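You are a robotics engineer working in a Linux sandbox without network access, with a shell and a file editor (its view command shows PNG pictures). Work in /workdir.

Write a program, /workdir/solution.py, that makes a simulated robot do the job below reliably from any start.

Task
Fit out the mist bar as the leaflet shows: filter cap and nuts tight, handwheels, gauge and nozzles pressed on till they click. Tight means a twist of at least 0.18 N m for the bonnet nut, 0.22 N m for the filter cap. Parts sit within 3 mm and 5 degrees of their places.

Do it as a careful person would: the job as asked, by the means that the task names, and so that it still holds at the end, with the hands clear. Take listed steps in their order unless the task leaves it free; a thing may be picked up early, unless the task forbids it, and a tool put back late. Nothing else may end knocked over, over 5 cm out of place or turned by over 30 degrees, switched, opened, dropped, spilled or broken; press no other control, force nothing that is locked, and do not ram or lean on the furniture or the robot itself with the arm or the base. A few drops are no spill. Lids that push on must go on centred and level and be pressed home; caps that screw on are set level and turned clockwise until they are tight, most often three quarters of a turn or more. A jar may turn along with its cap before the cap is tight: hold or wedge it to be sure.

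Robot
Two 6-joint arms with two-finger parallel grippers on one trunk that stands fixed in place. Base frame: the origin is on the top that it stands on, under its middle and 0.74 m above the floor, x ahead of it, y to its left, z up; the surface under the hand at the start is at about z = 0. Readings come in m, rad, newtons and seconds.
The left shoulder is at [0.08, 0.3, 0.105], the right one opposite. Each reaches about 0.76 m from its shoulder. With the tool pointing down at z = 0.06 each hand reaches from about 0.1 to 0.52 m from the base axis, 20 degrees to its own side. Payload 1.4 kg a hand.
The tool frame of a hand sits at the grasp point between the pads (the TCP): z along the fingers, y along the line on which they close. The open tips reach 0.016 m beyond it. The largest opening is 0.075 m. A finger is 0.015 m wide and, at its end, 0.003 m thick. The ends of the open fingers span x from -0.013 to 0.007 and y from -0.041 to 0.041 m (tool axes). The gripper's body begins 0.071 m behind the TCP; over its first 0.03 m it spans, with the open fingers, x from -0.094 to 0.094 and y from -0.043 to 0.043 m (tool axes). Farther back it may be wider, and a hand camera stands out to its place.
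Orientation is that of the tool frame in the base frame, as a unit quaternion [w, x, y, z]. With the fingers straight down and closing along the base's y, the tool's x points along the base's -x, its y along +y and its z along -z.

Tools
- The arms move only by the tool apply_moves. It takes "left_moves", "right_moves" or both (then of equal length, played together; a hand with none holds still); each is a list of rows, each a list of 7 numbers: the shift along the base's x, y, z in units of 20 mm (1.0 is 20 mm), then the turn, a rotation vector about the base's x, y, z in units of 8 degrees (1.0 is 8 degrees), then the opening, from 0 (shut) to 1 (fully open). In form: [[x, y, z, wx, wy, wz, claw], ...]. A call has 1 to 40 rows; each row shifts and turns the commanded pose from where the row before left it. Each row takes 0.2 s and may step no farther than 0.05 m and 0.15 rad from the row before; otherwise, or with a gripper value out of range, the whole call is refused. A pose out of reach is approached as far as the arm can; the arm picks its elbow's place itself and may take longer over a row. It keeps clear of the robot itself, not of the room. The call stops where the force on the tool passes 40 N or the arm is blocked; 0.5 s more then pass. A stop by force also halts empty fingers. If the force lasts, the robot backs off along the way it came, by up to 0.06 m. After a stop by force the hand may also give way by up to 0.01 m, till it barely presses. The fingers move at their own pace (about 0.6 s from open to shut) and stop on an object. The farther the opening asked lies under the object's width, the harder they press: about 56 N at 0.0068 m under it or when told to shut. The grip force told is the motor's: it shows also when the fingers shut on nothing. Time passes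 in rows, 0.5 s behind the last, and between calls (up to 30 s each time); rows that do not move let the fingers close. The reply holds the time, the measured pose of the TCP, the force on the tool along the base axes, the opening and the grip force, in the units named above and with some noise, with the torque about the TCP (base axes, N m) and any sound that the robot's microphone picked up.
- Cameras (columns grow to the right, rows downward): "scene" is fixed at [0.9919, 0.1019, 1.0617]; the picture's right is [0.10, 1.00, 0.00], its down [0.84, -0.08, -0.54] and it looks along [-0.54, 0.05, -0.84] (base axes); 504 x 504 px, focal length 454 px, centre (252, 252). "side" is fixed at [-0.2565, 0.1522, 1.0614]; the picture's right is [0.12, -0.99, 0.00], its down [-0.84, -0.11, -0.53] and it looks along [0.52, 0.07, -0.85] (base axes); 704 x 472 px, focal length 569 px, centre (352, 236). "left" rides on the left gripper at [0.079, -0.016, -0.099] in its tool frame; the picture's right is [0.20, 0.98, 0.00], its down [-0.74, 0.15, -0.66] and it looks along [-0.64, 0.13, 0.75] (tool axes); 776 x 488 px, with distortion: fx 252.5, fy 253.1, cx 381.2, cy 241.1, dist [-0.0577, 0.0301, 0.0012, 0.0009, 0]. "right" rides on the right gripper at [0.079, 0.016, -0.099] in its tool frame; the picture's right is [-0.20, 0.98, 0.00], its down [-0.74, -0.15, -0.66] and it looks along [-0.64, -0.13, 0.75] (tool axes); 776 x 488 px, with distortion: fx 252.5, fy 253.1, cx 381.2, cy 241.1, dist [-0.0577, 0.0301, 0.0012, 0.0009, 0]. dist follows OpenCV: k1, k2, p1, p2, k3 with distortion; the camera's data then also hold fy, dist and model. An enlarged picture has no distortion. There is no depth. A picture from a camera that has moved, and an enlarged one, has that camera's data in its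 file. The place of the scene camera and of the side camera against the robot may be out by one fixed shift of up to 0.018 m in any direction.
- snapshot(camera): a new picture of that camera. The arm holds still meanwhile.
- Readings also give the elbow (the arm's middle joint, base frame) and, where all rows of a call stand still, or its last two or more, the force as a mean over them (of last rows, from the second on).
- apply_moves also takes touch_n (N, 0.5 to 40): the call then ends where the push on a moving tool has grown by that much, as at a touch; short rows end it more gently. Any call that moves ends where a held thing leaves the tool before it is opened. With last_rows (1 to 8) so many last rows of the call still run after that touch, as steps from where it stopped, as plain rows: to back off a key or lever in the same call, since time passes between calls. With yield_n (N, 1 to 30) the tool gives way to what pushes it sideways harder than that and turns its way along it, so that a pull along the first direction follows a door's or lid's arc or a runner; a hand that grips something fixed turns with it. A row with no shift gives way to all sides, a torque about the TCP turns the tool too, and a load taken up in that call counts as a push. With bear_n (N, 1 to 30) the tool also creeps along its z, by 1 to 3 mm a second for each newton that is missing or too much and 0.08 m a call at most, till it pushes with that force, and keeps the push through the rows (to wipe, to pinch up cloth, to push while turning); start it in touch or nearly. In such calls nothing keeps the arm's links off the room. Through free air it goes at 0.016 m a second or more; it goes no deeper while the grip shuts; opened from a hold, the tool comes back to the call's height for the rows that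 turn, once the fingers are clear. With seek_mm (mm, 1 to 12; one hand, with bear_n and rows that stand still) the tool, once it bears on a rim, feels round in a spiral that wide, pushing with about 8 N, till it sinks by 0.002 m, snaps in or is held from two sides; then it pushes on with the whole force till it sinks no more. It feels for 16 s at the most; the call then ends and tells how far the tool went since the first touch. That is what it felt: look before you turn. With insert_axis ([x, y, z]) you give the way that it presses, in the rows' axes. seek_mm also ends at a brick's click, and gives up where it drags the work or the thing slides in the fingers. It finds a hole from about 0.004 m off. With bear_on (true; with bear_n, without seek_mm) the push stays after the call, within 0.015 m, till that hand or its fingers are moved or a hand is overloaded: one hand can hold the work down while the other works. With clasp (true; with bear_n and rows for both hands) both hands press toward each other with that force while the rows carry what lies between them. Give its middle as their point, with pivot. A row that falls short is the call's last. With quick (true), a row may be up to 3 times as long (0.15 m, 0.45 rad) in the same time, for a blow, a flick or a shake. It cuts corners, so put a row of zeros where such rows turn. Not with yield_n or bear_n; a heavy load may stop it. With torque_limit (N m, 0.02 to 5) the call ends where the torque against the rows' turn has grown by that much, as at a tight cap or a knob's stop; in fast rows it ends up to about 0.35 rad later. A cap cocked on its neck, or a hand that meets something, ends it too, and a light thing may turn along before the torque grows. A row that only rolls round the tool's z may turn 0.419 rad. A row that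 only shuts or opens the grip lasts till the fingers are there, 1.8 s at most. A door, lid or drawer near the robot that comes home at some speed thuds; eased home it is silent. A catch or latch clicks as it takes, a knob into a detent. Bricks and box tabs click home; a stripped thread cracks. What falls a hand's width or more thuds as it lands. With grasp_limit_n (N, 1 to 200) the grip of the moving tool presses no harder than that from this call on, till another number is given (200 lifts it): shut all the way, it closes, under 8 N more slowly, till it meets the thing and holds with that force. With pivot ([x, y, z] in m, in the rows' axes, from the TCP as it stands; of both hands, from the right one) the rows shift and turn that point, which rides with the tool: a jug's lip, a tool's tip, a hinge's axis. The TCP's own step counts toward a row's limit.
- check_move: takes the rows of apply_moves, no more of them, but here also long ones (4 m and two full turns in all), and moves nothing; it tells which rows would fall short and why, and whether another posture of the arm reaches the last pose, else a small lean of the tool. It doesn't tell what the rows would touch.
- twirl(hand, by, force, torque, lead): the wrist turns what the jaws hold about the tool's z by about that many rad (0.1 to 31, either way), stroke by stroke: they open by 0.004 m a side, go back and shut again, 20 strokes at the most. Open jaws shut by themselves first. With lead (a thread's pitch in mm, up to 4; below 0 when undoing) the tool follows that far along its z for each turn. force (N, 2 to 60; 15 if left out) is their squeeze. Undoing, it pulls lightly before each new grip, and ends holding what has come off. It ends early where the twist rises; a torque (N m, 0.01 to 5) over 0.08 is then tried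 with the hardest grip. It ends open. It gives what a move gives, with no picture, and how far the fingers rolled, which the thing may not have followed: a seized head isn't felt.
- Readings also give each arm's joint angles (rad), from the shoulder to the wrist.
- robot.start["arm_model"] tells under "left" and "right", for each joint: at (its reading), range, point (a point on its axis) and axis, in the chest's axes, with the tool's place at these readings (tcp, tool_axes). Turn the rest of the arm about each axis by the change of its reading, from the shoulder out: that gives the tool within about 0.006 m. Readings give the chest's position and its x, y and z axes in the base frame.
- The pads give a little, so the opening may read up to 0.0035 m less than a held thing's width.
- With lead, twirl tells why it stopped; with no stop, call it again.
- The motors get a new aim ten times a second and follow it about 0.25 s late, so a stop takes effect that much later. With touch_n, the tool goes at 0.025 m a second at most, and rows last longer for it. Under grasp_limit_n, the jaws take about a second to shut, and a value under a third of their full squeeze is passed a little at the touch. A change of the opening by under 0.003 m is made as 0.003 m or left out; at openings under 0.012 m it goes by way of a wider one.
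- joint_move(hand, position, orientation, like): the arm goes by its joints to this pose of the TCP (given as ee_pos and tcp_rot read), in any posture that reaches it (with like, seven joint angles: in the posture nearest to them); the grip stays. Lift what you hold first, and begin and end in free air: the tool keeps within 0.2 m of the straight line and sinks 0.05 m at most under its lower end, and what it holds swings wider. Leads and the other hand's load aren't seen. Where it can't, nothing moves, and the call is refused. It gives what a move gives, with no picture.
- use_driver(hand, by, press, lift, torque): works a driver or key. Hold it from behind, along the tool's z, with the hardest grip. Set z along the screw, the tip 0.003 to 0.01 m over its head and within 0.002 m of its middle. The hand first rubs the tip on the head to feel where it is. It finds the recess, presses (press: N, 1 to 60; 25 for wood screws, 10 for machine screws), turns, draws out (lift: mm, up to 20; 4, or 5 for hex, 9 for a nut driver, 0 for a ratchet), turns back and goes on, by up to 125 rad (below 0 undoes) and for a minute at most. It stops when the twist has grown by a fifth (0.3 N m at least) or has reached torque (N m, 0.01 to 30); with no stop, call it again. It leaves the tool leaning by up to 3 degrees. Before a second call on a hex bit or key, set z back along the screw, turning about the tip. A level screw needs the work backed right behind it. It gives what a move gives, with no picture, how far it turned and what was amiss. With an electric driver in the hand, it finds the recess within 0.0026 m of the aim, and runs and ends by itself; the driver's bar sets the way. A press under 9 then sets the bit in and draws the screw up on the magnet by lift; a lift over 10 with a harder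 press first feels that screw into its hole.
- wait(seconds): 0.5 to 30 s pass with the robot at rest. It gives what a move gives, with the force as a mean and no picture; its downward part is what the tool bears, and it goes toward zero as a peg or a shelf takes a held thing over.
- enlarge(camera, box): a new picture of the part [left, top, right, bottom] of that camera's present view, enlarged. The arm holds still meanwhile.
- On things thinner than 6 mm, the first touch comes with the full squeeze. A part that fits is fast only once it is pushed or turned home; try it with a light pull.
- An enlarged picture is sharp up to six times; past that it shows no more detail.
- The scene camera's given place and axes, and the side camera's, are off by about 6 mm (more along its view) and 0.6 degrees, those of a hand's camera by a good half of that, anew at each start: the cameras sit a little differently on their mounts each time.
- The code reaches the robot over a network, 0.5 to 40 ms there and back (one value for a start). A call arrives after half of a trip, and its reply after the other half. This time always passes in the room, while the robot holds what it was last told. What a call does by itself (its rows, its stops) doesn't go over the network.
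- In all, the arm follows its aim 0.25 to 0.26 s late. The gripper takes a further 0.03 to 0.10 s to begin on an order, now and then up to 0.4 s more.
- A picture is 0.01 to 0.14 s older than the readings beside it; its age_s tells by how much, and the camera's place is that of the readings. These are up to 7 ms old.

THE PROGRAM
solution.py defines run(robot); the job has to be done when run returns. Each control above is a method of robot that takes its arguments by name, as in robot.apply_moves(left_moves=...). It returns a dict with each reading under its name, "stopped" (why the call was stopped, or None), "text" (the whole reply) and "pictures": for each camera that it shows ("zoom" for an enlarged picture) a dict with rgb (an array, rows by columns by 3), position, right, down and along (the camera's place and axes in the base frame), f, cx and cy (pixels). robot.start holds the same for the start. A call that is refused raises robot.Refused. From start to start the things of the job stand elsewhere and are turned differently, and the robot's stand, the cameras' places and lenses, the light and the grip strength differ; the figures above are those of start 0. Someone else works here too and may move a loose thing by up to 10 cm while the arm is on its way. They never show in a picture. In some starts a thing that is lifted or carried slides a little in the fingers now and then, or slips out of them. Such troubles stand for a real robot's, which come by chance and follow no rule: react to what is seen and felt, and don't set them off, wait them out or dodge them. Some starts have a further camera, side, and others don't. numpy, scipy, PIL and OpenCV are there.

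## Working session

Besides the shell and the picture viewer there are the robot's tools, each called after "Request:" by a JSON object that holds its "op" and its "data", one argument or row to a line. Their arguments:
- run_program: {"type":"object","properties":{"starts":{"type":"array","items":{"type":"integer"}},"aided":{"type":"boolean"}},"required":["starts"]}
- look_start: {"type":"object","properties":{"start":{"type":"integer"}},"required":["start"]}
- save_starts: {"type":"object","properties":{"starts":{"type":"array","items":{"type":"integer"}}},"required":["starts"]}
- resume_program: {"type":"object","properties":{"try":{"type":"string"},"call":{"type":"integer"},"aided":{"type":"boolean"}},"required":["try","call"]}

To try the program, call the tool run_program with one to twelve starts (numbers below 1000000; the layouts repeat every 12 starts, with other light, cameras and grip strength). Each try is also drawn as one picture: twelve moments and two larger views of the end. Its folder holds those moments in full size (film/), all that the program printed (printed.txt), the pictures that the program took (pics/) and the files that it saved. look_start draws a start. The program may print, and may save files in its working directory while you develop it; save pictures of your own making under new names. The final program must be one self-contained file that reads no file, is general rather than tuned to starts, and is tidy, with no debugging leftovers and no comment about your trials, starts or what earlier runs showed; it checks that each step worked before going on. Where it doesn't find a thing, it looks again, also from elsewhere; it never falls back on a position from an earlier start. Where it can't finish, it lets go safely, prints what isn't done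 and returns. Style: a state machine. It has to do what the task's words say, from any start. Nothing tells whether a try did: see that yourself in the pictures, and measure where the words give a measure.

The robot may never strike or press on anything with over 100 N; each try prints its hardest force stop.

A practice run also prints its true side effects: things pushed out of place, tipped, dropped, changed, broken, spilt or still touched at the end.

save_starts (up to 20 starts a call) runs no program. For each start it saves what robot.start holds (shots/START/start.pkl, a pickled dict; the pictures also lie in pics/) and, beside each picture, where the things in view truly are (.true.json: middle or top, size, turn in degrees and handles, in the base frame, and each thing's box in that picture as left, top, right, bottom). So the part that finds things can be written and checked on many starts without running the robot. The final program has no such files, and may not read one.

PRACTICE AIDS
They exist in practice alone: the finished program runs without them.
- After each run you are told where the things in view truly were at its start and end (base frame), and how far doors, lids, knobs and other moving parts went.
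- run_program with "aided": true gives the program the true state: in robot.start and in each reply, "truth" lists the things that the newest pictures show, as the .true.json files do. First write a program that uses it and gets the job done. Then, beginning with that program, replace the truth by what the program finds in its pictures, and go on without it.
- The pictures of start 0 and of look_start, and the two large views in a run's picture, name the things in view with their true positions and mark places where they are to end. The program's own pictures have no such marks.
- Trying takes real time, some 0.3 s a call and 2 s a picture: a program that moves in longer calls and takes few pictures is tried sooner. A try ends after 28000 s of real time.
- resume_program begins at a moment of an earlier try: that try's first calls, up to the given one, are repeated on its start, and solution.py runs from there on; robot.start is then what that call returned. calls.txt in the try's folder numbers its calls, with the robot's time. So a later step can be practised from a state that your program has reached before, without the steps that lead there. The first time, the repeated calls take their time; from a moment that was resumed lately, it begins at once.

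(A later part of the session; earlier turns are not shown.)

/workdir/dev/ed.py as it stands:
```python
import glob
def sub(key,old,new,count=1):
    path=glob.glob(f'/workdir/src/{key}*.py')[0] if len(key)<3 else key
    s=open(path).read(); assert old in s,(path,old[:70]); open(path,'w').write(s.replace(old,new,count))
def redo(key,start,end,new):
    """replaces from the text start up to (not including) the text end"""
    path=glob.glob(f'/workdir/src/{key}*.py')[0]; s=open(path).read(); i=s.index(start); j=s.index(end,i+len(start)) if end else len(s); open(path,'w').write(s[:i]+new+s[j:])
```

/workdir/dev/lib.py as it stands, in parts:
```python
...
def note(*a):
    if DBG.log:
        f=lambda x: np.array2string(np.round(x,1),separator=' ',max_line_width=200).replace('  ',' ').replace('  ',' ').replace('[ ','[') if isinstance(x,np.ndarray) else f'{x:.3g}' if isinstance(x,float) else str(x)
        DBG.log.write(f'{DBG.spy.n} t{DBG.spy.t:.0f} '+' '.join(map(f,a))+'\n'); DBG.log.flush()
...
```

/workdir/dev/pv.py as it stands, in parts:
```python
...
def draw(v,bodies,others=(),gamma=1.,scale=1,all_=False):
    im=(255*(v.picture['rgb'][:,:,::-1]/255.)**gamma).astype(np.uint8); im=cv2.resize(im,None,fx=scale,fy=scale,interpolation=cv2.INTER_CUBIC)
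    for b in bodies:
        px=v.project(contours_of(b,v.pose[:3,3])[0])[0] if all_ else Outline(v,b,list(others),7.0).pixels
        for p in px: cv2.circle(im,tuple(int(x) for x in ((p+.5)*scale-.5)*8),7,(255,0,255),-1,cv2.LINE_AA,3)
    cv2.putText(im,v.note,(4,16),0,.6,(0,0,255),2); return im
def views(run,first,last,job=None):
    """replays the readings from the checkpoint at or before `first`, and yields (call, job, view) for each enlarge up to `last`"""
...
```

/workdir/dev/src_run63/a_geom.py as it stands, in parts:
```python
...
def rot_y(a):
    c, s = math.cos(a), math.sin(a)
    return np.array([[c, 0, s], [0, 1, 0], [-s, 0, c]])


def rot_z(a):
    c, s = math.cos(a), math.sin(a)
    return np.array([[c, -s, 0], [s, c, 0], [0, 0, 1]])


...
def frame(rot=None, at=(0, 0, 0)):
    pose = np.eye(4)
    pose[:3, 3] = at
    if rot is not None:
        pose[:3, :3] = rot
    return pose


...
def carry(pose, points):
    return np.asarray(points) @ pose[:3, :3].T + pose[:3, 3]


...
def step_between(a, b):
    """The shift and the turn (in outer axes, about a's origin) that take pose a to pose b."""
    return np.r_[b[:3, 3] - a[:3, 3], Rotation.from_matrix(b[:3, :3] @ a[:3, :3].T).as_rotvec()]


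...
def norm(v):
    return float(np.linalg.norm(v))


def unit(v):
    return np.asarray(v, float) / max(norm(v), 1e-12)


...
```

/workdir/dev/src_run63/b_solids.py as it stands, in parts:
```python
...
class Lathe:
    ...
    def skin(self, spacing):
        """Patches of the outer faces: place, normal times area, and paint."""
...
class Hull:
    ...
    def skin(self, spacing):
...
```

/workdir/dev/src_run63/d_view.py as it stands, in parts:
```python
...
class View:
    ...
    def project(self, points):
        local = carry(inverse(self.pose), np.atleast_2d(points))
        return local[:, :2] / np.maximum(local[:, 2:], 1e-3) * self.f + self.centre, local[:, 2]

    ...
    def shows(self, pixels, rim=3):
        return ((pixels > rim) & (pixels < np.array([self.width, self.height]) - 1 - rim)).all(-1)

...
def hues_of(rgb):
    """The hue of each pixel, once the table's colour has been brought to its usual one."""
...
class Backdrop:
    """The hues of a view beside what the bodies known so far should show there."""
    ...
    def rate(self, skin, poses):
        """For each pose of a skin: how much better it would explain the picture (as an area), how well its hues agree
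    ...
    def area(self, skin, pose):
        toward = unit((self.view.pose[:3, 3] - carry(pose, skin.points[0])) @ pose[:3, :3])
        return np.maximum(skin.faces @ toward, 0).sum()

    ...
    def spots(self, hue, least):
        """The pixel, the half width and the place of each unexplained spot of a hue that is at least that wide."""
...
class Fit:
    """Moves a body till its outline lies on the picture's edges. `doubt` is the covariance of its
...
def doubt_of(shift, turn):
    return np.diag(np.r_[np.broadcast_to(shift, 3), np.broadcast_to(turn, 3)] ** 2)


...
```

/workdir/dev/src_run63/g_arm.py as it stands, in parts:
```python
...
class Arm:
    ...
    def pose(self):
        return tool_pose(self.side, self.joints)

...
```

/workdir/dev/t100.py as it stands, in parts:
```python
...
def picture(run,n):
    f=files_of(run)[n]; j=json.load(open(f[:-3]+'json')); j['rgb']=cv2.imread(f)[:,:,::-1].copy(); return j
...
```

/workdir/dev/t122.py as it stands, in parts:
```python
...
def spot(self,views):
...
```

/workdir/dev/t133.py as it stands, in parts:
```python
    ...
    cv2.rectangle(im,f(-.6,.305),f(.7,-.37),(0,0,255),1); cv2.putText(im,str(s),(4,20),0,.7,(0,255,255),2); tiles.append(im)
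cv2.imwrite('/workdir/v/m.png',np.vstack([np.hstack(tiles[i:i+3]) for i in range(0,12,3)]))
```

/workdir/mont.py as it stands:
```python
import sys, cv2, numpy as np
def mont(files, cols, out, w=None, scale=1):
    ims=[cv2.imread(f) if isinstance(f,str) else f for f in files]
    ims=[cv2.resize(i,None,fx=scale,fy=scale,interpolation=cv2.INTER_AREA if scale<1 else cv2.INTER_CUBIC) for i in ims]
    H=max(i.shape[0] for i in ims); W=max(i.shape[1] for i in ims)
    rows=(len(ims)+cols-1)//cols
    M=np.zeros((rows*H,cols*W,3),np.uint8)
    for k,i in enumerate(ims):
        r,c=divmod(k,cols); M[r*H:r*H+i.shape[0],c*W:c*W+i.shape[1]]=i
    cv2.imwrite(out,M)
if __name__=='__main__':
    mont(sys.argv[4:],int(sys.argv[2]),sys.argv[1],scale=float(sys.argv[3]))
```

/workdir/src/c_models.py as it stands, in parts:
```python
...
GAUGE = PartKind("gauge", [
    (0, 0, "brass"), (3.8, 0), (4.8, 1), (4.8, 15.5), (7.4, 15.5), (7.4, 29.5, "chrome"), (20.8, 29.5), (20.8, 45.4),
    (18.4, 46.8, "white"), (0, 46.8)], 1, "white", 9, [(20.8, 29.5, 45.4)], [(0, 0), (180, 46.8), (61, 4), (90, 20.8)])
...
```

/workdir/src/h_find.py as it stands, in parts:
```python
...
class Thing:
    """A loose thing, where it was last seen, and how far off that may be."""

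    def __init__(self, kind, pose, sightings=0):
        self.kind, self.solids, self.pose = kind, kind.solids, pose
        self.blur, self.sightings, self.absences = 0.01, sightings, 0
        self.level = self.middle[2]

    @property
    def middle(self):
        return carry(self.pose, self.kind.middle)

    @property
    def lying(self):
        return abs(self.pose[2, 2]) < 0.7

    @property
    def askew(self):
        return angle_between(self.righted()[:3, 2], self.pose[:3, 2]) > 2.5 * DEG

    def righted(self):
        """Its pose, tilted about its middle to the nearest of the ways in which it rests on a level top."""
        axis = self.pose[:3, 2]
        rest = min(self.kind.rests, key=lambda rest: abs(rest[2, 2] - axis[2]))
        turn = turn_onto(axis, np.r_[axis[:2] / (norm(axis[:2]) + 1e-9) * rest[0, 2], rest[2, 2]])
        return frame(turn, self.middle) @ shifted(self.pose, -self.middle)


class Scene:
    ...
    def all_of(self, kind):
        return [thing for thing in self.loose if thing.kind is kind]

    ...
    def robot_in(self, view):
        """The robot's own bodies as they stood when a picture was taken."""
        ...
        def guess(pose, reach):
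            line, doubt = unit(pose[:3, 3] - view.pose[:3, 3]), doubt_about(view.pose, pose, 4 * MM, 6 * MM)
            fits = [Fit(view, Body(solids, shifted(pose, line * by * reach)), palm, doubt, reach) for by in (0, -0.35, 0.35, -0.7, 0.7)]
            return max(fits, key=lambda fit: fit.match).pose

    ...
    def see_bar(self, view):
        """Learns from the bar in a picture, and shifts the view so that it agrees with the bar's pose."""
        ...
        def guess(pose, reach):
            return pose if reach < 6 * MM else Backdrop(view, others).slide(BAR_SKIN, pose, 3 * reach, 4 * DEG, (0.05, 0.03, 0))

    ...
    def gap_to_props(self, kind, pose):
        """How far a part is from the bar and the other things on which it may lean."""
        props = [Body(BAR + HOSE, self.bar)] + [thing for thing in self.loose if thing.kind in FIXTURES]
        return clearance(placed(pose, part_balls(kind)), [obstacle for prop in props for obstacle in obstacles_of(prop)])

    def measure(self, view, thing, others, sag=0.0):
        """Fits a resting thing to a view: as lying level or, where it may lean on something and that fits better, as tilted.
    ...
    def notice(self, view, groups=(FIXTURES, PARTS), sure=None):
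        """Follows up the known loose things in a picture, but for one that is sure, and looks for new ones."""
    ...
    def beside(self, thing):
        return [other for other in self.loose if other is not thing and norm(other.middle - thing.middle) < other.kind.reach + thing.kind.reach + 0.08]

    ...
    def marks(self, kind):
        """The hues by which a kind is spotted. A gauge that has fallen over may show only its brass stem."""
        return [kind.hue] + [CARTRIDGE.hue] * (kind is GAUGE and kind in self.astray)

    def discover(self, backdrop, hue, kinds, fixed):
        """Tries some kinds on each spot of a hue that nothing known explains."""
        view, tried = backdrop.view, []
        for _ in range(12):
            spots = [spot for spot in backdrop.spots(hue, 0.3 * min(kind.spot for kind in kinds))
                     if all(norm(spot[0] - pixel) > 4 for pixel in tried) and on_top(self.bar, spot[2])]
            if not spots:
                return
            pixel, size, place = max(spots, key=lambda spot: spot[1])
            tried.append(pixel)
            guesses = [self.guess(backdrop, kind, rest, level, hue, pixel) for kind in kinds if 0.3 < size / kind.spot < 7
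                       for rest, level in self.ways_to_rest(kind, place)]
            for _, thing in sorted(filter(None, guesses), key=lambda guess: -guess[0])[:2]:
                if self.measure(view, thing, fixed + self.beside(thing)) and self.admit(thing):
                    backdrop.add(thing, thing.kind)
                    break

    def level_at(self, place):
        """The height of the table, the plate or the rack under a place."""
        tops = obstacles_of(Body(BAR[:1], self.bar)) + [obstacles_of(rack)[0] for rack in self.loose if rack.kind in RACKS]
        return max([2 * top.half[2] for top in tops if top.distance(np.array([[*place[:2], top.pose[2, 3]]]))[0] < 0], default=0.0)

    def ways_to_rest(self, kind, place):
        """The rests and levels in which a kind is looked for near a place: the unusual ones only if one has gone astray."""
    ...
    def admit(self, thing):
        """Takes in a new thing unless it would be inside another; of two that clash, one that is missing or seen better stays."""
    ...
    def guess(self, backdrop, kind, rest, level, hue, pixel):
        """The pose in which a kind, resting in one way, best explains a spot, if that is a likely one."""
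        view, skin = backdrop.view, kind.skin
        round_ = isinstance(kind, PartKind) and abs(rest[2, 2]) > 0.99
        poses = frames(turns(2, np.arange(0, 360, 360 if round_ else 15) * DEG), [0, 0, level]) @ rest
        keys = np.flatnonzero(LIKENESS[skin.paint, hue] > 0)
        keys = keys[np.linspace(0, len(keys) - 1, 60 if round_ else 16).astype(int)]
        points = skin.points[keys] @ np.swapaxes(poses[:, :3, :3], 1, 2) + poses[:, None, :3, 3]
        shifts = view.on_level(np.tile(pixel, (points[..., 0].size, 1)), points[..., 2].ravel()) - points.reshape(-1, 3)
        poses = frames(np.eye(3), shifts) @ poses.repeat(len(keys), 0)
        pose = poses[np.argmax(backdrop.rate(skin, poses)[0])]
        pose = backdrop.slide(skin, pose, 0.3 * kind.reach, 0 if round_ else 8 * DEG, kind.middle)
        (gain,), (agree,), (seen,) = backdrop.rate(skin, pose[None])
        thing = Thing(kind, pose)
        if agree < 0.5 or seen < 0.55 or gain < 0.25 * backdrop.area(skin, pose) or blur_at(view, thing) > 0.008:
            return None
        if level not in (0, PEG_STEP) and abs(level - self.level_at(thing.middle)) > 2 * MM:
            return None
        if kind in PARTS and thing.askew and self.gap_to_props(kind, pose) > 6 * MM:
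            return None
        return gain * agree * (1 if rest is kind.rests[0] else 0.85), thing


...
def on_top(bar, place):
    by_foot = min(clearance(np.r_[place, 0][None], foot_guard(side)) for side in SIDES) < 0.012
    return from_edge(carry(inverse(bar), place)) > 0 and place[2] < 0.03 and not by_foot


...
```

```bash
cd /workdir; sed -n 1,48p src/b_solids.py | cut -c1-190; grep -n -A22 "def hues_of" src/*.py | cut -c1-190; sed -n '/def glance/,/def find_bar/p' src/k_survey.py; cat > dev/t141.py <<'E'
"""replay of the search for an astray part: t141 RUN a b KIND"""
from pv import *
run,a,b,kind=sys.argv[1],int(sys.argv[2]),int(sys.argv[3]),globals()[sys.argv[4]]
ims=[]
for n,job,v in views(run,a,b):
    sc=job.scene
    for arm in sc.arms: arm.held=None
    sc.astray.add(kind)
    if 'fresh' in sys.argv: sc.loose=[t for t in sc.loose if t.kind is not kind]
    sc.see_bar(v); t0=time.time(); sc.notice(v)
    print(n,round(time.time()-t0,1),[(np.round(t.middle*1e3),np.round(t.pose[:3,2],2),round(t.blur*1e3,1)) for t in sc.all_of(kind)])
    if sc.all_of(kind) and v.shows(v.project(sc.all_of(kind)[0].middle)[0],0).all():
        im=draw(v,sc.all_of(kind),all_=True,scale=2); c=(v.project(sc.all_of(kind)[0].middle)[0][0]*2).astype(int); r=int(np.clip(.045*v.f*2/norm(sc.all_of(kind)[0].middle-v.pose[:3,3]),40,400))
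        im=cv2.resize(cv2.getRectSubPix(im,(2*r,2*r),(float(c[0]),float(c[1]))),(300,300)); cv2.putText(im,str(n),(4,16),0,.6,(0,0,255),2); ims.append(im)
ims+= [np.zeros_like(ims[0])]*(-len(ims)%6)
cv2.imwrite('/workdir/v/m.png',np.vstack([np.hstack(ims[i:i+6]) for i in range(0,len(ims),6)]))
E
cd dev; python t141.py 063_start100 983 1031 GAUGE fresh 2>&1 | grep -v "^again\|^seat" | tail -40
```

```text
# ---------------------------------------------------------------- solids

HUES = ("table", "dark", "grey", "white", "red", "orange", "yellow", "wood", "green", "blue")
COLOURS = {  # each paint's usual colour (0 if it has none), and the hues that it may show
    "table": ((145, 180, 150), "table"), "plate": ((170, 175, 185), "white grey dark"), "grey": ((100, 108, 120), "grey dark"),
    "bore": ((48, 50, 60), "dark grey"), "black": ((48, 52, 53), "dark"), "black top": ((78, 78, 86), "dark grey"),
    "rubber": ((25, 25, 28), "dark grey"), "finger": ((62, 64, 68), " ".join(HUES)), "white": ((220, 224, 230), "white grey"),
    "paper": ((225, 225, 220), "white grey dark red blue orange"), "steel": ((185, 185, 182), "white grey dark"),
    "mesh": ((125, 132, 138), "grey white dark"), "chrome": ((0, 0, 0), "table grey dark white"),
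    "wood": ((205, 165, 120), "wood"), "wood side": ((125, 100, 65), "wood dark yellow"),
    "hose": ((45, 85, 60), "dark table green"), "green": ((60, 170, 110), "green"), "green side": ((25, 95, 55), "green dark"),
    "red": ((220, 65, 65), "red"), "red side": ((140, 45, 35), "red orange"),
    "blue": ((50, 105, 220), "blue"), "blue bore": ((25, 60, 140), "blue dark"),
    "orange": ((228, 120, 50), "orange wood"), "orange bore": ((150, 60, 15), "orange dark"),
    "brass": ((175, 135, 20), "yellow"), "brass bore": ((85, 70, 15), "yellow dark"), "yellow": ((205, 180, 45), "yellow"),
    "unknown": ((0, 0, 0), " ".join(HUES)),
}
PAINT = {name: i for i, name in enumerate(COLOURS)}
PALETTE = np.array([colour for colour, _ in COLOURS.values()], float)
LIKENESS = np.array([[1 if hue in hues.split() else -1 if hue == "table" else -0.6 for hue in HUES] for _, hues in COLOURS.values()])


class Lathe:
    """A turned shape. Its outline (radius and height in mm, paint of the face that begins there)
    runs outward along the bottom, up the side and inward along the top."""

    def __init__(self, outline, pose=None):
        self.pose = np.eye(4) if pose is None else pose
        self.rz = np.array([p[:2] for p in outline], float) * MM
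        paints = itertools.accumulate((p[2:] for p in outline[:-1]), lambda last, new: new or last)
        self.paint = np.array([PAINT[p[0]] for p in paints])
        low, high = self.rz[:, 1].min(), self.rz[:, 1].max()
        self.middle = np.array([0, 0, (low + high) / 2])
        self.reach = float(np.hypot(self.rz[:, 0], self.rz[:, 1] - self.middle[2]).max())
        self.drums = []
        for (r0, z0), (r1, z1) in zip(self.rz, self.rz[1:]):
            if z1 > z0 and z1 > (self.drums[-1][2] if self.drums else low):
                if self.drums and abs(max(r0, r1) - self.drums[-1][0]) < 1.6 * MM:
                    self.drums[-1] = (max(r0, r1, self.drums[-1][0]), self.drums[-1][1], z1)
                else:
                    self.drums.append((max(r0, r1), z0, z1))

    def moved(self, pose):
        twin = copy.copy(self)
        twin.pose = pose
        return twin
src/d_view.py:56:def hues_of(rgb):
src/d_view.py-57-    """The hue of each pixel, once the table's colour has been brought to its usual one."""
src/d_view.py-58-    r, g, b = np.moveaxis(rgb, -1, 0)
src/d_view.py-59-    table = (g > 1.05 * r) & (g > 1.05 * b) & (b > 0.6 * g) & (g > 70)
src/d_view.py-60-    tone = np.median(rgb[table][::7], 0) if table.mean() > 0.04 else np.array([143, 168, 134])
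src/d_view.py-61-    h, s, v = np.moveaxis(cv2.cvtColor((rgb * ([152, 180, 143] / tone)).astype(np.float32), cv2.COLOR_RGB2HSV), -1, 0)
src/d_view.py-62-    rules = [("green", (h > 105) & (h < 175) & (s > 0.36) & (v > 40)), ("table", (h > 72) & (h < 160) & (s > 0.1) & (v > 60)),
src/d_view.py-63-             ("blue", (h > 200) & (h < 245) & (s > 0.42) & (v > 70)), ("red", ((h > 340) | (h < 11)) & (s > 0.35) & (v > 60)),
src/d_view.py-64-             ("orange", (h < 32) & (s > 0.55) & (v > 60)), ("yellow", (h < 72) & (s > 0.55) & (v > 50)),
src/d_view.py-65-             ("wood", (h < 50) & (s > 0.25) & (v > 70)), ("yellow", (h < 72) & (s > 0.3) & (v > 70)), ("dark", v < 115), ("grey", v < 185)]
src/d_view.py-66-    return np.select([rule for _, rule in rules], [HUES.index(hue) for hue, _ in rules], HUES.index("white"))
src/d_view.py-67-
src/d_view.py-68-
src/d_view.py-69-class Backdrop:
src/d_view.py-70-    """The hues of a view beside what the bodies known so far should show there."""
src/d_view.py-71-
src/d_view.py-72-    GRAIN = 3
src/d_view.py-73-
src/d_view.py-74-    def __init__(self, view, bodies):
src/d_view.py-75-        self.view, self.hues = view, hues_of(view.rgb)
src/d_view.py-76-        columns, rows = (np.arange(-(-size // self.GRAIN)) * self.GRAIN + 1.0 for size in (view.width, view.height))
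src/d_view.py-77-        self.pixels = np.stack(np.meshgrid(columns, rows), -1)
src/d_view.py-78-        self.far, self.paint, _ = (a.reshape(self.pixels.shape[:2]) for a in view.cast(self.pixels.reshape(-1, 2), bodies))
    def glance(self, arm):
        """Takes in what a hand sees from where it is: the whole picture, then enlarged what that shows poorly."""
        scene = self.scene
        first = wide = scene.look(arm)
        marks = carry(scene.bar, MARKS)
        if past_fingers(wide, marks).mean() > 0.5 and norm(marks.mean(0) - wide.pose[:3, 3]) > 0.45:
            first = self.look_at_bar(arm)
        scene.see_bar(first)
        wide.pose, wide.waver = first.pose, first.waver
        scene.notice(wide)
        cells, _ = self.wanted()
        pixels = wide.project(cells)[0] / [wide.width, wide.height]
        for _ in range(3):
            worth = self.wanted()[1] * wide.open_cells * (sight_of(wide, cells, 2.6) - sight_of(wide, cells))
            index = np.flatnonzero(worth > 0.02)
            gains = (np.abs(pixels[index, None] - pixels[index]).max(-1) < 0.16) @ worth[index]
            if not len(index) or gains.max() < 10:
                break
            view = scene.look(arm, cells[index[np.argmax(gains)]], closest=2.6)
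            view.pose, view.waver = first.pose, first.waver
            scene.notice(view)

    def look_further(self, places=None):
        """Looks at some places, or else at what hasn't been seen well. Tells whether there was a way to do so."""
        scene, options = self.scene, []
        cells, worth = self.wanted() if places is None else (places, np.ones(len(places)))
        for arm in scene.arms:
            room = Room(scene, arm)
            for joints in room.outlooks(self.chance) if not arm.held else ():
                view = room.camera_view(joints)
                options.append(((past_fingers(view, cells) * sight_of(view, cells)) @ worth / (4 + np.abs(joints - arm.joints).max()), arm, joints))
        for _, arm, joints in sorted(options, key=lambda option: -option[0])[:12]:
            if Room(scene, arm).travel(joints, rest=3):
                self.glance(arm)
                for place in () if places is None else places:
                    view = scene.look(arm, place, 0.1)
                    scene.see_bar(view)
                    scene.notice(view)
                return True
        return False
983 0.9 []
984 0.2 []
985 1.6 []
987 0.8 []
988 0.6 []
990 0.1 []
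992 0.1 []
994 0.4 []
996 1.3 [(array([469., 211.,  29.]), array([ 0.06, -0.43, -0.9 ]), np.float64(3.5))]
998 0.2 []
999 0.2 []
1001 0.8 []
1002 0.3 []
1003 0.6 []
1005 0.5 [(array([464., 205.,  27.]), array([ 0.23, -0.04, -0.97]), np.float64(2.6))]
1007 0.1 []
1008 0.1 []
1010 0.2 []
1012 0.2 []
1014 0.2 []
1016 0.1 []
1017 0.2 []
1018 0.2 []
1019 0.1 []
1020 0.2 []
1022 0.1 []
1023 0.1 []
1025 0.8 [(array([463., 172.,  15.]), array([0.1 , 0.9 , 0.42]), np.float64(6.1))]
1026 0.5 []
1027 0.3 []
1029 0.6 [(array([461., 207.,  30.]), array([ 0.,  0., -1.]), np.float64(2.9))]
1031 0.1 []
```

```bash
cd /workdir/dev; cat > t142.py <<'E'
from pv import *
V={}
for n,job,v in views('063_start100',983,1031):
    sc=job.scene
    for arm in sc.arms: arm.held=None
    sc.see_bar(v); V[n]=v
sc.astray.add(GAUGE); ims=[]
print([ (t.kind.name,np.round(t.middle*1e3)) for t in sc.loose])
cols=np.array([(150,180,140),(30,30,30),(128,128,128),(255,255,255),(0,0,255),(0,128,255),(0,255,255),(120,165,205),(0,200,0),(255,0,0)],np.uint8)
for n in (983,985,988,996,1005,1026):
    v=V[n]; P=np.array([.466,.21,.028]); c=v.project(P)[0][0]; r=int(.05*v.f/norm(P-v.pose[:3,3]))
    crop=lambda im:cv2.resize(cv2.getRectSubPix(im,(2*r,2*r),(float(c[0]),float(c[1]))),(300,300))
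    ims.append(np.vstack([crop(v.picture['rgb'][:,:,::-1].copy()),crop(cols[hues_of(v.rgb)])]))
    fixed=sc.robot_in(v)+sc.fixed(sc.bar); bd=Backdrop(v,fixed)
    for t in sc.loose:
        if t.kind in FIXTURES: bd.add(t,t.kind)
    for px,size,place in bd.spots(CARTRIDGE.hue,.3*7e-3):
        if norm(place-P)>.1: continue
        print(n,px,size/GAUGE.spot,np.round(place*1e3),on_top(sc.bar,place),sc.gap_to_props(GAUGE,frame(None,place)))
        for rest,level in sc.ways_to_rest(GAUGE,place):
            g=sc.guess(bd,GAUGE,rest,level,CARTRIDGE.hue,px)
            if g:
                t=g[1]; b=np.round(t.middle*1e3),np.round(t.pose[:3,2],2); m=sc.measure(v,t,fixed+sc.beside(t))
                print('   ',round(np.degrees(np.arccos(rest[2,2]))),level,round(g[0]*1e6),*b,'->',round(m,2),np.round(t.middle*1e3),np.round(t.pose[:3,2],2))
cv2.imwrite('/workdir/v/m.png',np.hstack(ims))
E
python t142.py 2>&1 | grep -v "^again\|^seat" | tail -60
```

```text
[('leaflet', array([ 621., -269.,  135.])), ('ring rack', array([494., 114.,  17.])), ('big rack', array([ 413., -581.,   12.])), ('orange nozzle', array([ 544., -556.,    9.])), ('blue nozzle', array([ 503., -556.,    9.])), ('blue nozzle', array([ 300., -293.,    9.])), ('orange nozzle', array([ 544., -714.,    9.]))]
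983 [663. 177.] 1.1856520159091783 [485. 212.  -0.] True 0.01573688673824268
    61 0.0 168 [479. 209.  15.] [0.81 0.33 0.48] -> 0.0 [479. 209.  15.] [0.81 0.33 0.48]
985 [585. 270.] 1.1508108597482467 [485. 215.  -0.] True 0.017998022972754733
    61 0.0 143 [477. 205.  15.] [ 0.81 -0.33  0.48] -> 0.0 [477. 205.  15.] [ 0.81 -0.33  0.48]
    90 0.0 239 [474. 213.  21.] [0.82 0.57 0.  ] -> 0.0 [474. 213.  21.] [0.82 0.57 0.  ]
988 [479.  61.] 0.982142366446425 [481. 204.  -0.] True 0.011429896210251736
    61 0.0 200 [478. 214.  15.] [ 0.8  -0.36  0.48] -> 0.0 [478. 214.  15.] [ 0.8  -0.36  0.48]
    90 0.0 291 [472. 209.  21.] [0.82 0.57 0.  ] -> 0.0 [472. 209.  21.] [0.82 0.57 0.  ]
988 [460. 104.] 0.3755904719817692 [471. 220.  -0.] True 0.022094010720836096
996 [632. 200.] 1.326047287925844 [482. 219.   0.] True 0.0217434004624655
    180 0.0 198 [469. 204.  23.] [ 0.  0. -1.] -> 0.0 [469. 204.  23.] [ 0.  0. -1.]
    108 0.0 173 [477. 210.  26.] [ 0.18 -0.93 -0.31] -> 0.0 [477. 210.  26.] [ 0.18 -0.93 -0.31]
    126 0.0 198 [465. 207.  29.] [-0.46 -0.66 -0.59] -> 0.0 [465. 207.  29.] [-0.46 -0.66 -0.59]
    162 0.0 202 [469. 206.  28.] [ 0.3   0.09 -0.95] -> 0.0 [469. 206.  28.] [ 0.3   0.09 -0.95]
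1005 [185. 215.] 1.171381551075051 [488. 218.  -0.] True 0.019759060295703165
    180 0.0 225 [469. 206.  23.] [ 0.  0. -1.] -> 0.0 [469. 206.  23.] [ 0.  0. -1.]
    61 0.0 283 [482. 211.  15.] [ 0.81 -0.34  0.48] -> 0.0 [482. 211.  15.] [ 0.81 -0.34  0.48]
    126 0.0 244 [465. 207.  29.] [ 0.81  0.04 -0.59] -> 0.0 [465. 207.  29.] [ 0.81  0.04 -0.59]
    162 0.0 290 [464. 204.  28.] [ 0.29 -0.1  -0.95] -> 0.0 [464. 204.  28.] [ 0.29 -0.1  -0.95]
1026 [638. 173.] 1.1160884800746218 [501. 273.   1.] True 0.03
    180 0.0 379 [476. 225.  23.] [ 0.  0. -1.] -> 0.0 [476. 225.  23.] [ 0.  0. -1.]
    90 0.0 234 [474. 213.  21.] [-0.16 -0.99  0.  ] -> 0.0 [474. 213.  21.] [-0.16 -0.99  0.  ]
```

View /workdir/v/m.png

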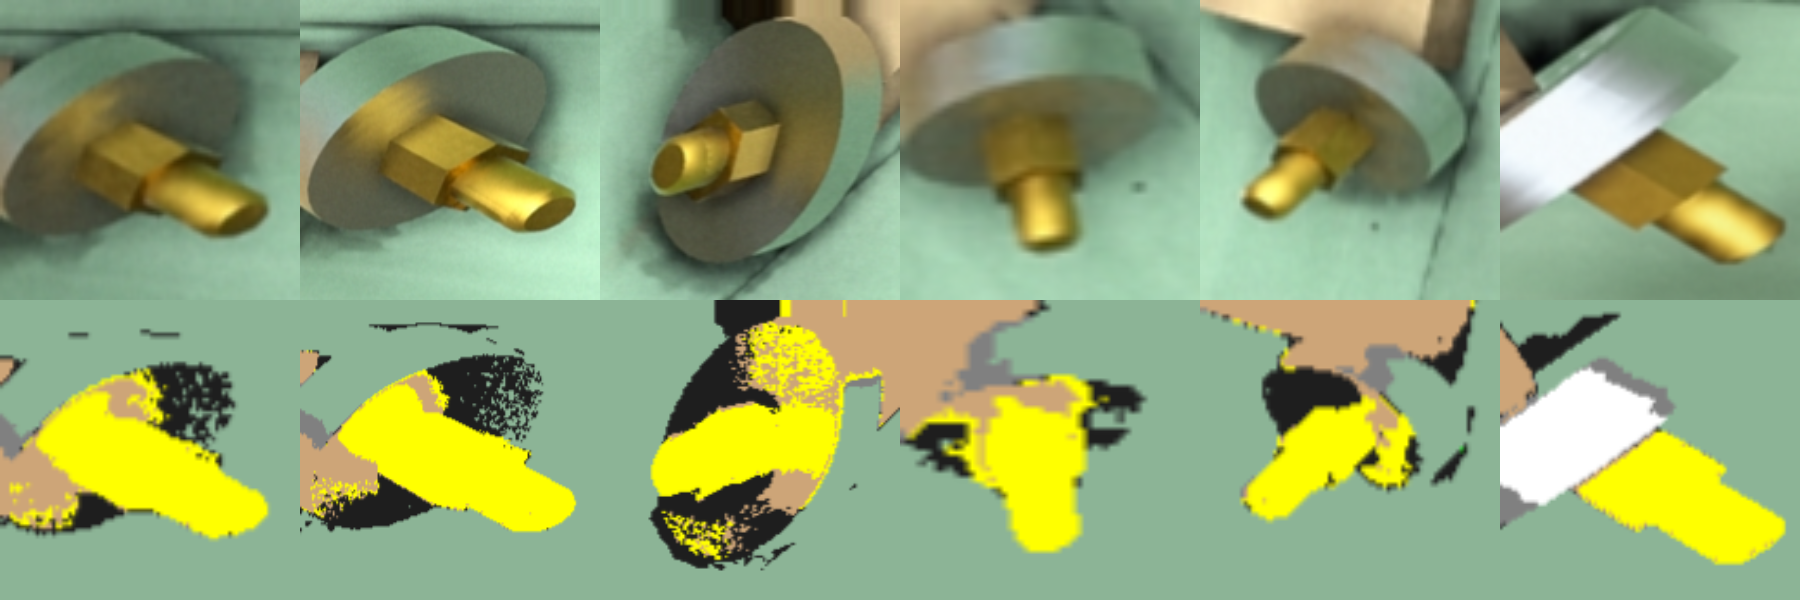

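```bash
cd /workdir/dev; sed -n '/^class Fit/,$p' ../src/d_view.py; python - <<'E'
from ed import *
sub('b','''"chrome": ((0, 0, 0), "table grey dark white"),''','''"chrome": ((0, 0, 0), "table grey dark white"),
    "chrome back": ((0, 0, 0), "table grey dark white yellow wood"),''')
sub('c','''(7.4, 29.5, "chrome"), (20.8, 29.5), (20.8, 45.4),''','''(7.4, 29.5, "chrome back"), (20.8, 29.5, "chrome"), (20.8, 45.4),''')
E
cat > t143.py <<'E'
from pv import *
V={}
for n,job,v in views('063_start100',983,1031):
    sc=job.scene
    for arm in sc.arms: arm.held=None
    sc.see_bar(v); V[n]=v
ns=(983,985,988,996,1005,1026); bds=[]
for n in ns:
    v=V[n]; v.fixed=sc.robot_in(v)+sc.fixed(sc.bar)+[t for t in sc.loose if t.kind in FIXTURES]; bds.append(Backdrop(v,v.fixed))
rng=np.random.default_rng(0); P=np.array([.466,.21,.028])
def mk(x): return frame(rot_z(x[3])@rot_y(x[4]),x[:3])@frame(None,-GAUGE.middle)
x=np.r_[P,-1.5,2.4]
for s in np.geomspace(1,.05,14):
    X=x+s*rng.normal(0,[.01,.01,.006,.6,.3],(300,5)); X[0]=x; poses=np.array([mk(y) for y in X])
    g=sum(b.rate(GAUGE.skin,poses)[0] for b in bds); x=X[np.argmax(g)]
print(x[:3]*1e3,x[3:]/DEG); pose=mk(x); print('lowest',carry(pose,GAUGE.skin.points)[:,2].min(),'gap',sc.gap_to_props(GAUGE,pose)); ims=[]
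for n,b in zip(ns,bds):
    v=V[n]; t=Thing(GAUGE,pose); f=Fit(v,t,v.fixed,doubt_of(np.array([5,5,4])*MM,np.array([8,8,10])*DEG),4*MM)
    print(n,np.array(b.rate(GAUGE.skin,pose[None]))[:,0]*[1e6,1,1],b.area(GAUGE.skin,pose)*1e6,'fit',round(f.match,2),round(f.points),np.round(step_between(pose,f.pose)*1e3))
    c=v.project(P)[0][0]*3; r=int(.05*v.f/norm(P-v.pose[:3,3]))*3
    crop=lambda im:cv2.resize(cv2.getRectSubPix(im,(2*r,2*r),(float(c[0]),float(c[1]))),(300,300),interpolation=cv2.INTER_AREA)
    ims.append(np.vstack([crop(draw(v,[t],v.fixed,scale=3)),crop(draw(v,[Thing(GAUGE,f.pose)],v.fixed,scale=3))]))
cv2.imwrite('/workdir/v/m.png',np.hstack(ims))
E
python t143.py 2>&1 | tail -12
```

```text
class Fit:
    """Moves a body till its outline lies on the picture's edges. `doubt` is the covariance of its
    pose beforehand (shift, then turn about its origin). Gives the pose, the share of the outline
    that was found (`match`) and what the picture alone tells about the pose (`knowledge`, an
    information matrix, and `evidence`, its product with the step from the pose beforehand)."""

    def __init__(self, view, body, others, doubt, reach, guess=None):
        self.pose, self.match, self.points, self.knowledge = body.pose, 0.0, 0, np.zeros((6, 6))
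        self.evidence = np.zeros(6)
        moving, firmness = Body(body.solids, body.pose if guess is None else guess), np.linalg.inv(doubt)
        outline = Outline(view, moving, others)
        if len(outline.index) < 8:
            return
        scale = view.f / np.median(view.project(outline.points)[1])
        pixels = max(reach * scale, 2.0)
        if pixels > 5:
            offset = outline.across @ outline.best_shift(view, pixels)
            self.solve(view, moving, body.pose, firmness, outline, offset, outline.weight, 2.0)
            pixels = max(pixels / 2.5, 4.0)
        for size in (pixels, pixels * 0.7, max(pixels * 0.4, 2.5), 2.5, 2.0):
            outline = Outline(view, moving, others)
            if len(outline.index) < 8:
                return
            offset, clear = outline.search(view, size)
            left = self.solve(view, moving, body.pose, firmness, outline, offset, clear * outline.weight, max(size / 3, 0.7))
        good = clear * (np.abs(left) < max(1.2, 0.5 * MM * scale))
        self.pose, self.points = moving.pose, float(outline.weight @ good)
        self.match = self.points / outline.weight.sum()
        self.outline, self.left, self.clear = outline, left, clear  #D

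    def solve(self, view, moving, start, firmness, outline, offset, weight, spread):
        pixels, depth = view.project(outline.points)
        pull = np.c_[outline.across, -((pixels - view.centre) * outline.across).sum(1) / view.f]
        pull = pull * (view.f / depth)[:, None] @ view.pose[:3, :3].T
        slope = np.c_[pull, np.cross(outline.points - moving.pose[:3, 3], pull)]
        done, step = step_between(start, moving.pose), np.zeros(6)
        trust = weight / max(1.0, math.sqrt(weight.sum() / 20)) / max(spread, 0.15 * MM * view.f / np.median(depth)) ** 2
        for _ in range(5):
            robust = trust / (1 + ((offset - slope @ step) / spread) ** 2) ** 1.5
            self.knowledge = slope.T @ (slope * robust[:, None])
            step = np.linalg.solve(self.knowledge + firmness, slope.T @ (robust * offset) - firmness @ done)
        self.evidence = (self.knowledge + firmness) @ (done + step)
        moving.pose = stepped(moving.pose, step)
        return offset - slope @ step


def doubt_of(shift, turn):
    return np.diag(np.r_[np.broadcast_to(shift, 3), np.broadcast_to(turn, 3)] ** 2)


def doubt_about(axes, body, shift, turn):
    """The doubt of a body's pose that may shift along the axes of some frame and turn about them."""
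    rot = axes[:3, :3]
    spread = np.block([[rot, np.cross(rot.T, body[:3, 3] - axes[:3, 3]).T], [np.zeros((3, 3)), rot]])
    return spread @ doubt_of(shift, turn) @ spread.T
[469.6377 210.4783  27.3731] [-62.4614 161.3135]
lowest -0.00040993395201214394 gap 0.003259035716994948
983 [919.8461   0.9542   1.    ] 1690.893513076904 fit 0.29 22 [  1.   2.   1. -55. -16.  -6.]
985 [912.1621   0.9359   1.    ] 1691.1241096000642 fit 0.28 31 [ -1.   2.  -1. -93. -34.  -8.]
988 [1049.3431    0.958     1.    ] 1561.4982929848697 fit 0.45 33 [ -1.  -2.   4. 133. -49.  44.]
996 [823.5779   0.922    1.    ] 1692.6316417328946 fit 0.53 24 [  -0.    3.    3. -148.   79.  -70.]
1005 [826.8012   0.9296   1.    ] 1690.7787372825014 fit 0.46 23 [   0.    5.    3. -172.   28.  -57.]
1026 [677.1428   0.8228   0.9361] 1320.62910179942 fit 0.48 38 [  1.   2.  -2. -21. -48.  18.]
```

View /workdir/v/m.png

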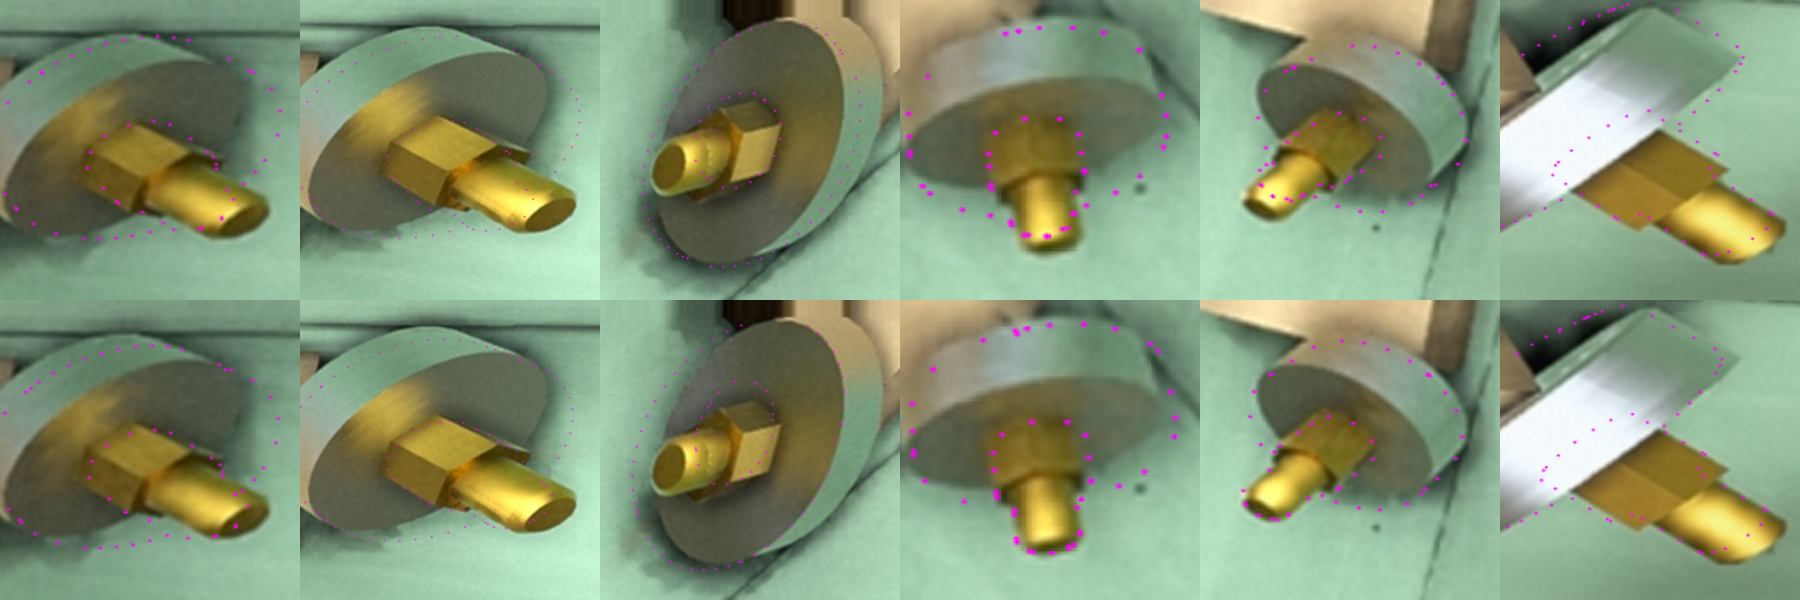

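```bash
cd /workdir/dev; cat > e211.py <<'E'
from ed import *
sub('b','''"chrome back": ((0, 0, 0), "table grey dark white yellow wood"),''','''"chrome back": ((105, 108, 92), "table grey dark white yellow wood"),''')
sub('h','''        self.blur, self.sightings, self.absences = 0.01, sightings, 0
''','''        self.blur, self.sightings, self.absences, self.fallen = 0.01, sightings, 0, False
''')
sub('h','''"""A loose thing, where it was last seen, and how far off that may be."""''','''"""A loose thing, where it was last seen, how far off that may be, and whether it may have fallen there."""''')
redo('h','''            guesses = [self.guess(backdrop, kind, rest, level, hue, pixel) for kind in kinds''','''    def level_at(''','''            guesses = self.guesses(backdrop, [kind for kind in kinds if 0.3 < size / kind.spot < 7], hue, pixel, place)
            if any(thing.fallen for thing in guesses):
                guesses = self.ranked(backdrop, guesses, fixed)
            for thing in guesses[:2]:
                if self.measure(view, thing, fixed + self.beside(thing)) and self.admit(thing):
                    backdrop.add(thing, thing.kind)
                    break

    def guesses(self, backdrop, kinds, hue, pixel, place):
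        """The things that a spot may belong to, the likeliest first."""
        guesses = [self.guess(backdrop, kind, rest, level, hue, pixel) for kind in kinds for rest, level in self.ways_to_rest(kind, place)]
        return [thing for _, thing in sorted(filter(None, guesses), key=lambda guess: -guess[0])]

    def ranked(self, backdrop, guesses, others):
        """Measures some guesses at one thing, and returns those that fit, the best by edges and hues first."""
        matches = np.array([self.measure(backdrop.view, thing, others) and self.measure(backdrop.view, thing, others) for thing in guesses])
        gains = np.array([backdrop.rate(thing.kind.skin, thing.pose[None])[0][0] for thing in guesses])
        scores = matches + gains / max(gains.max(), 1e-6) - 0.1 * np.array([thing.askew for thing in guesses])
        for t, m, g, s in zip(guesses, matches, gains, scores): note('   ranked', t.kind.name, t.middle * 1e3, t.pose[:3, 2] * 100, m, g * 1e6, s) if m else 0  #D
        return [guesses[index] for index in np.argsort(-scores) if matches[index]]

    def reconsider(self, view, thing):
        """Tells from near which way up a fallen thing lies."""
        kind, others = thing.kind, self.robot_in(view) + self.fixed(self.bar) + self.beside(thing)
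        backdrop, guesses = Backdrop(view, others), [copy.copy(thing)]
        for hue in self.marks(kind):
            spots = [spot for spot in backdrop.spots(hue, 0.3 * kind.spot)
                     if norm(np.cross(unit(spot[2] - view.pose[:3, 3]), thing.middle - spot[2])) < kind.reach + 0.01]
            for pixel, _, place in sorted(spots, key=lambda spot: -spot[1])[:1]:
                guesses += self.guesses(backdrop, [kind], hue, pixel, place)
        for best in self.ranked(backdrop, guesses, others)[:1]:
            thing.pose, thing.level = best.pose, best.level

''')
sub('h','''        thing = Thing(kind, pose)
''','''        thing = Thing(kind, pose)
        thing.fallen = kind in self.astray
''')
E
python e211.py; grep -n "def upgrade" -A14 ckpt.py; python t141.py 063_start100 983 1031 GAUGE fresh 2>&1 | grep -v "^again\|^seat" | tail -60 | grep -v '\[\]$'
```

```text
39:def upgrade(sc):
40-    c=sc.calibration
41-    if len(c.state)==35:
42-        c.state=np.insert(c.state,[19,35],.0035); D=np.insert(np.insert(c.doubt,[19,35],0,0),[19,35],0,1); D[19,19]=D[36,36]=.0015**2; c.doubt=D
43-    for a in sc.arms:
44-        if 'play' in a.__dict__: a.lag=a.__dict__.pop('play')/(np.array([3.5,1,.4,1,1,1.6])*1e-3)
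987 0.7 [(array([469., 213.,  29.]), array([ 0.27, -0.34, -0.9 ]), np.float64(3.7))]
996 0.8 [(array([469., 212.,  29.]), array([ 0.1 , -0.39, -0.91]), np.float64(3.6))]
1029 0.6 [(array([466., 208.,  23.]), array([ 0.,  0., -1.]), np.float64(2.9))]
```

```bash
cd /workdir/dev; sed -n 1,38p ckpt.py; grep -n "def note" -A8 ../src/*.py | head -20;  python t142.py 2>&1 | grep -v "^again\|^seat" | tail -60
```

```text
"""Pickles job state, keeping the identity of module constants."""
import pickle,lib,numpy as np
def table():
    t={}
    for k in lib.FIXTURES+lib.PARTS: t['k'+k.name]=k; t['s'+k.name]=k.solids
    for i,st in enumerate(lib.STEPS):
        for j,s in enumerate(st): t[f'seat{i}{j}']=s
    return t
def station(d):
    o=lib.Station.__new__(lib.Station); o.__dict__.update(d); o.grasps.__dict__.setdefault('ways',np.zeros((1,4))); o.tools=o.pose@o.grasps.tools(o.skew); return o
def save(obj,path):
    ids={id(v):k for k,v in table().items()}
    class P(pickle.Pickler):
        def persistent_id(s,o):
            if id(o) in ids: return ids[id(o)]
            if type(o).__name__=='Spy' or getattr(o,'__name__','')=='Fake': return 'robot'
            if isinstance(o,lib.View) or (callable(o) and type(o).__name__=='function' and '<locals>' in o.__qualname__): return 'none'
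            if isinstance(o,np.ndarray) and o.dtype==np.uint8 and o.ndim==3: return 'img%d,%d'%o.shape[:2]
            if isinstance(o,lib.Grasps) and len(o.in_tool)>1:
                for k in lib.PARTS:
                    if lib.grasps_of(k) is o: return 'g'+k.name
        def reducer_override(s,o):
            if isinstance(o,lib.Station): return station,({k:v for k,v in o.__dict__.items() if k not in('tools','arm')},),{'arm':o.arm}
            return NotImplemented
    P(open(path,'wb')).dump(obj)
def load(path,robot=None):
    t=table()
    class U(pickle.Unpickler):
        def persistent_load(s,k):
            if k=='robot': return robot
            if k=='none': return None
            if k.startswith('img'): return np.zeros((*map(int,k[3:].split(',')),3),np.uint8)
            if k[0]=='g': return lib.grasps_of(t['k'+k[1:]])
            return t[k]
    o=U(open(path,'rb')).load()
    job=o[0] if isinstance(o,tuple) else None
    if job is not None and hasattr(job,'scene'): upgrade(job.scene)
    return o
[('leaflet', array([ 621., -269.,  135.])), ('ring rack', array([494., 114.,  17.])), ('big rack', array([ 413., -581.,   12.])), ('orange nozzle', array([ 544., -556.,    9.])), ('blue nozzle', array([ 503., -556.,    9.])), ('blue nozzle', array([ 300., -293.,    9.])), ('orange nozzle', array([ 544., -714.,    9.]))]
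983 [663. 177.] 1.1856520159091783 [485. 212.  -0.] True 0.01573688673824268
    180 0.0 684 [472. 204.  23.] [ 0.  0. -1.] -> 0.0 [472. 204.  23.] [ 0.  0. -1.]
    61 0.0 211 [478. 208.  15.] [0.86 0.14 0.48] -> 0.0 [478. 208.  15.] [0.86 0.14 0.48]
    90 0.0 534 [473. 206.  21.] [1.   0.07 0.  ] -> 0.0 [473. 206.  21.] [1.   0.07 0.  ]
    108 0.0 575 [464. 202.  26.] [ 0.93  0.18 -0.31] -> 0.0 [464. 202.  26.] [ 0.93  0.18 -0.31]
    126 0.0 728 [464. 201.  29.] [ 0.8   0.11 -0.59] -> 0.0 [464. 201.  29.] [ 0.8   0.11 -0.59]
    144 0.0 749 [465. 202.  30.] [ 0.57  0.12 -0.81] -> 0.0 [465. 202.  30.] [ 0.57  0.12 -0.81]
    162 0.0 783 [468. 205.  28.] [ 0.3  -0.06 -0.95] -> 0.0 [468. 205.  28.] [ 0.3  -0.06 -0.95]
985 [585. 270.] 1.1508108597482467 [485. 215.  -0.] True 0.017998022972754733
    180 0.0 686 [471. 204.  23.] [ 0.  0. -1.] -> 0.0 [471. 204.  23.] [ 0.  0. -1.]
    61 0.0 193 [475. 205.  15.] [0.86 0.14 0.48] -> 0.0 [475. 205.  15.] [0.86 0.14 0.48]
    90 0.0 543 [469. 204.  21.] [0.99 0.16 0.  ] -> 0.0 [469. 204.  21.] [0.99 0.16 0.  ]
    108 0.0 586 [467. 201.  26.] [ 0.94  0.15 -0.31] -> 0.0 [467. 201.  26.] [ 0.94  0.15 -0.31]
    126 0.0 712 [462. 201.  29.] [ 0.79  0.15 -0.59] -> 0.0 [462. 201.  29.] [ 0.79  0.15 -0.59]
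    144 0.0 717 [461. 200.  30.] [ 0.53  0.25 -0.81] -> 0.0 [461. 200.  30.] [ 0.53  0.25 -0.81]
    162 0.0 781 [468. 207.  28.] [ 0.29 -0.11 -0.95] -> 0.0 [468. 207.  28.] [ 0.29 -0.11 -0.95]
988 [479.  61.] 0.982142366446425 [481. 204.  -0.] True 0.011429896210251736
    180 0.0 758 [473. 206.  23.] [ 0.  0. -1.] -> 0.0 [473. 206.  23.] [ 0.  0. -1.]
    61 0.0 199 [478. 214.  15.] [ 0.79 -0.37  0.48] -> 0.0 [478. 214.  15.] [ 0.79 -0.37  0.48]
    90 0.0 438 [469. 204.  21.] [ 1.   -0.09  0.  ] -> 0.0 [469. 204.  21.] [ 1.   -0.09  0.  ]
    108 0.0 567 [466. 210.  26.] [ 0.94 -0.12 -0.31] -> 0.0 [466. 210.  26.] [ 0.94 -0.12 -0.31]
    126 0.0 760 [464. 210.  29.] [ 0.8  -0.1  -0.59] -> 0.0 [464. 210.  29.] [ 0.8  -0.1  -0.59]
    144 0.0 802 [465. 212.  30.] [ 0.51 -0.28 -0.81] -> 0.0 [465. 212.  30.] [ 0.51 -0.28 -0.81]
    162 0.0 908 [468. 211.  28.] [ 0.2  -0.24 -0.95] -> 0.44 [469. 212.  29.] [ 0.27 -0.27 -0.92]
988 [460. 104.] 0.3755904719817692 [471. 220.  -0.] True 0.022094010720836096
    180 0.0 820 [472. 207.  23.] [ 0.  0. -1.] -> 0.0 [472. 207.  23.] [ 0.  0. -1.]
    90 0.0 304 [471. 211.  21.] [ 0.71 -0.71  0.  ] -> 0.0 [471. 211.  21.] [ 0.71 -0.71  0.  ]
    108 0.0 475 [468. 212.  26.] [ 0.66 -0.68 -0.31] -> 0.0 [468. 212.  26.] [ 0.66 -0.68 -0.31]
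    126 0.0 581 [464. 215.  29.] [ 0.53 -0.61 -0.59] -> 0.0 [464. 215.  29.] [ 0.53 -0.61 -0.59]
    144 0.0 832 [468. 212.  30.] [ 0.2  -0.55 -0.81] -> 0.0 [468. 212.  30.] [ 0.2  -0.55 -0.81]
    162 0.0 901 [470. 205.  28.] [ 0.2   0.24 -0.95] -> 0.0 [470. 205.  28.] [ 0.2   0.24 -0.95]
996 [632. 200.] 1.326047287925844 [482. 219.   0.] True 0.0217434004624655
    180 0.0 629 [472. 206.  23.] [ 0.  0. -1.] -> 0.0 [472. 206.  23.] [ 0.  0. -1.]
    90 0.0 406 [474. 209.  21.] [0.94 0.34 0.  ] -> 0.0 [474. 209.  21.] [0.94 0.34 0.  ]
    126 0.0 619 [469. 202.  29.] [ 0.79  0.15 -0.59] -> 0.0 [469. 202.  29.] [ 0.79  0.15 -0.59]
    144 0.0 636 [466. 205.  30.] [ 0.57  0.15 -0.81] -> 0.46 [469. 210.  30.] [ 0.45  0.34 -0.83]
    162 0.0 651 [470. 208.  28.] [ 0.27 -0.15 -0.95] -> 0.41 [470. 214.  28.] [ 0.23 -0.2  -0.95]
1005 [185. 215.] 1.171381551075051 [488. 218.  -0.] True 0.019759060295703165
    180 0.0 575 [472. 204.  23.] [ 0.  0. -1.] -> 0.0 [472. 204.  23.] [ 0.  0. -1.]
    61 0.0 301 [483. 213.  15.] [0.87 0.06 0.48] -> 0.0 [483. 213.  15.] [0.87 0.06 0.48]
    90 0.0 465 [470. 209.  21.] [ 1.   -0.09  0.  ] -> 0.0 [470. 209.  21.] [ 1.   -0.09  0.  ]
    126 0.0 652 [469. 205.  29.] [ 0.8   0.11 -0.59] -> 0.0 [469. 205.  29.] [ 0.8   0.11 -0.59]
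    144 0.0 698 [469. 208.  30.] [ 0.58  0.07 -0.81] -> 0.0 [469. 208.  30.] [ 0.58  0.07 -0.81]
    162 0.0 713 [471. 207.  28.] [ 0.27 -0.15 -0.95] -> 0.0 [471. 207.  28.] [ 0.27 -0.15 -0.95]
1026 [638. 173.] 1.1160884800746218 [501. 273.   1.] True 0.03
    180 0.0 508 [476. 226.  23.] [ 0.  0. -1.] -> 0.0 [476. 226.  23.] [ 0.  0. -1.]
    90 0.0 348 [475. 213.  21.] [0.84 0.54 0.  ] -> 0.0 [475. 213.  21.] [0.84 0.54 0.  ]
```

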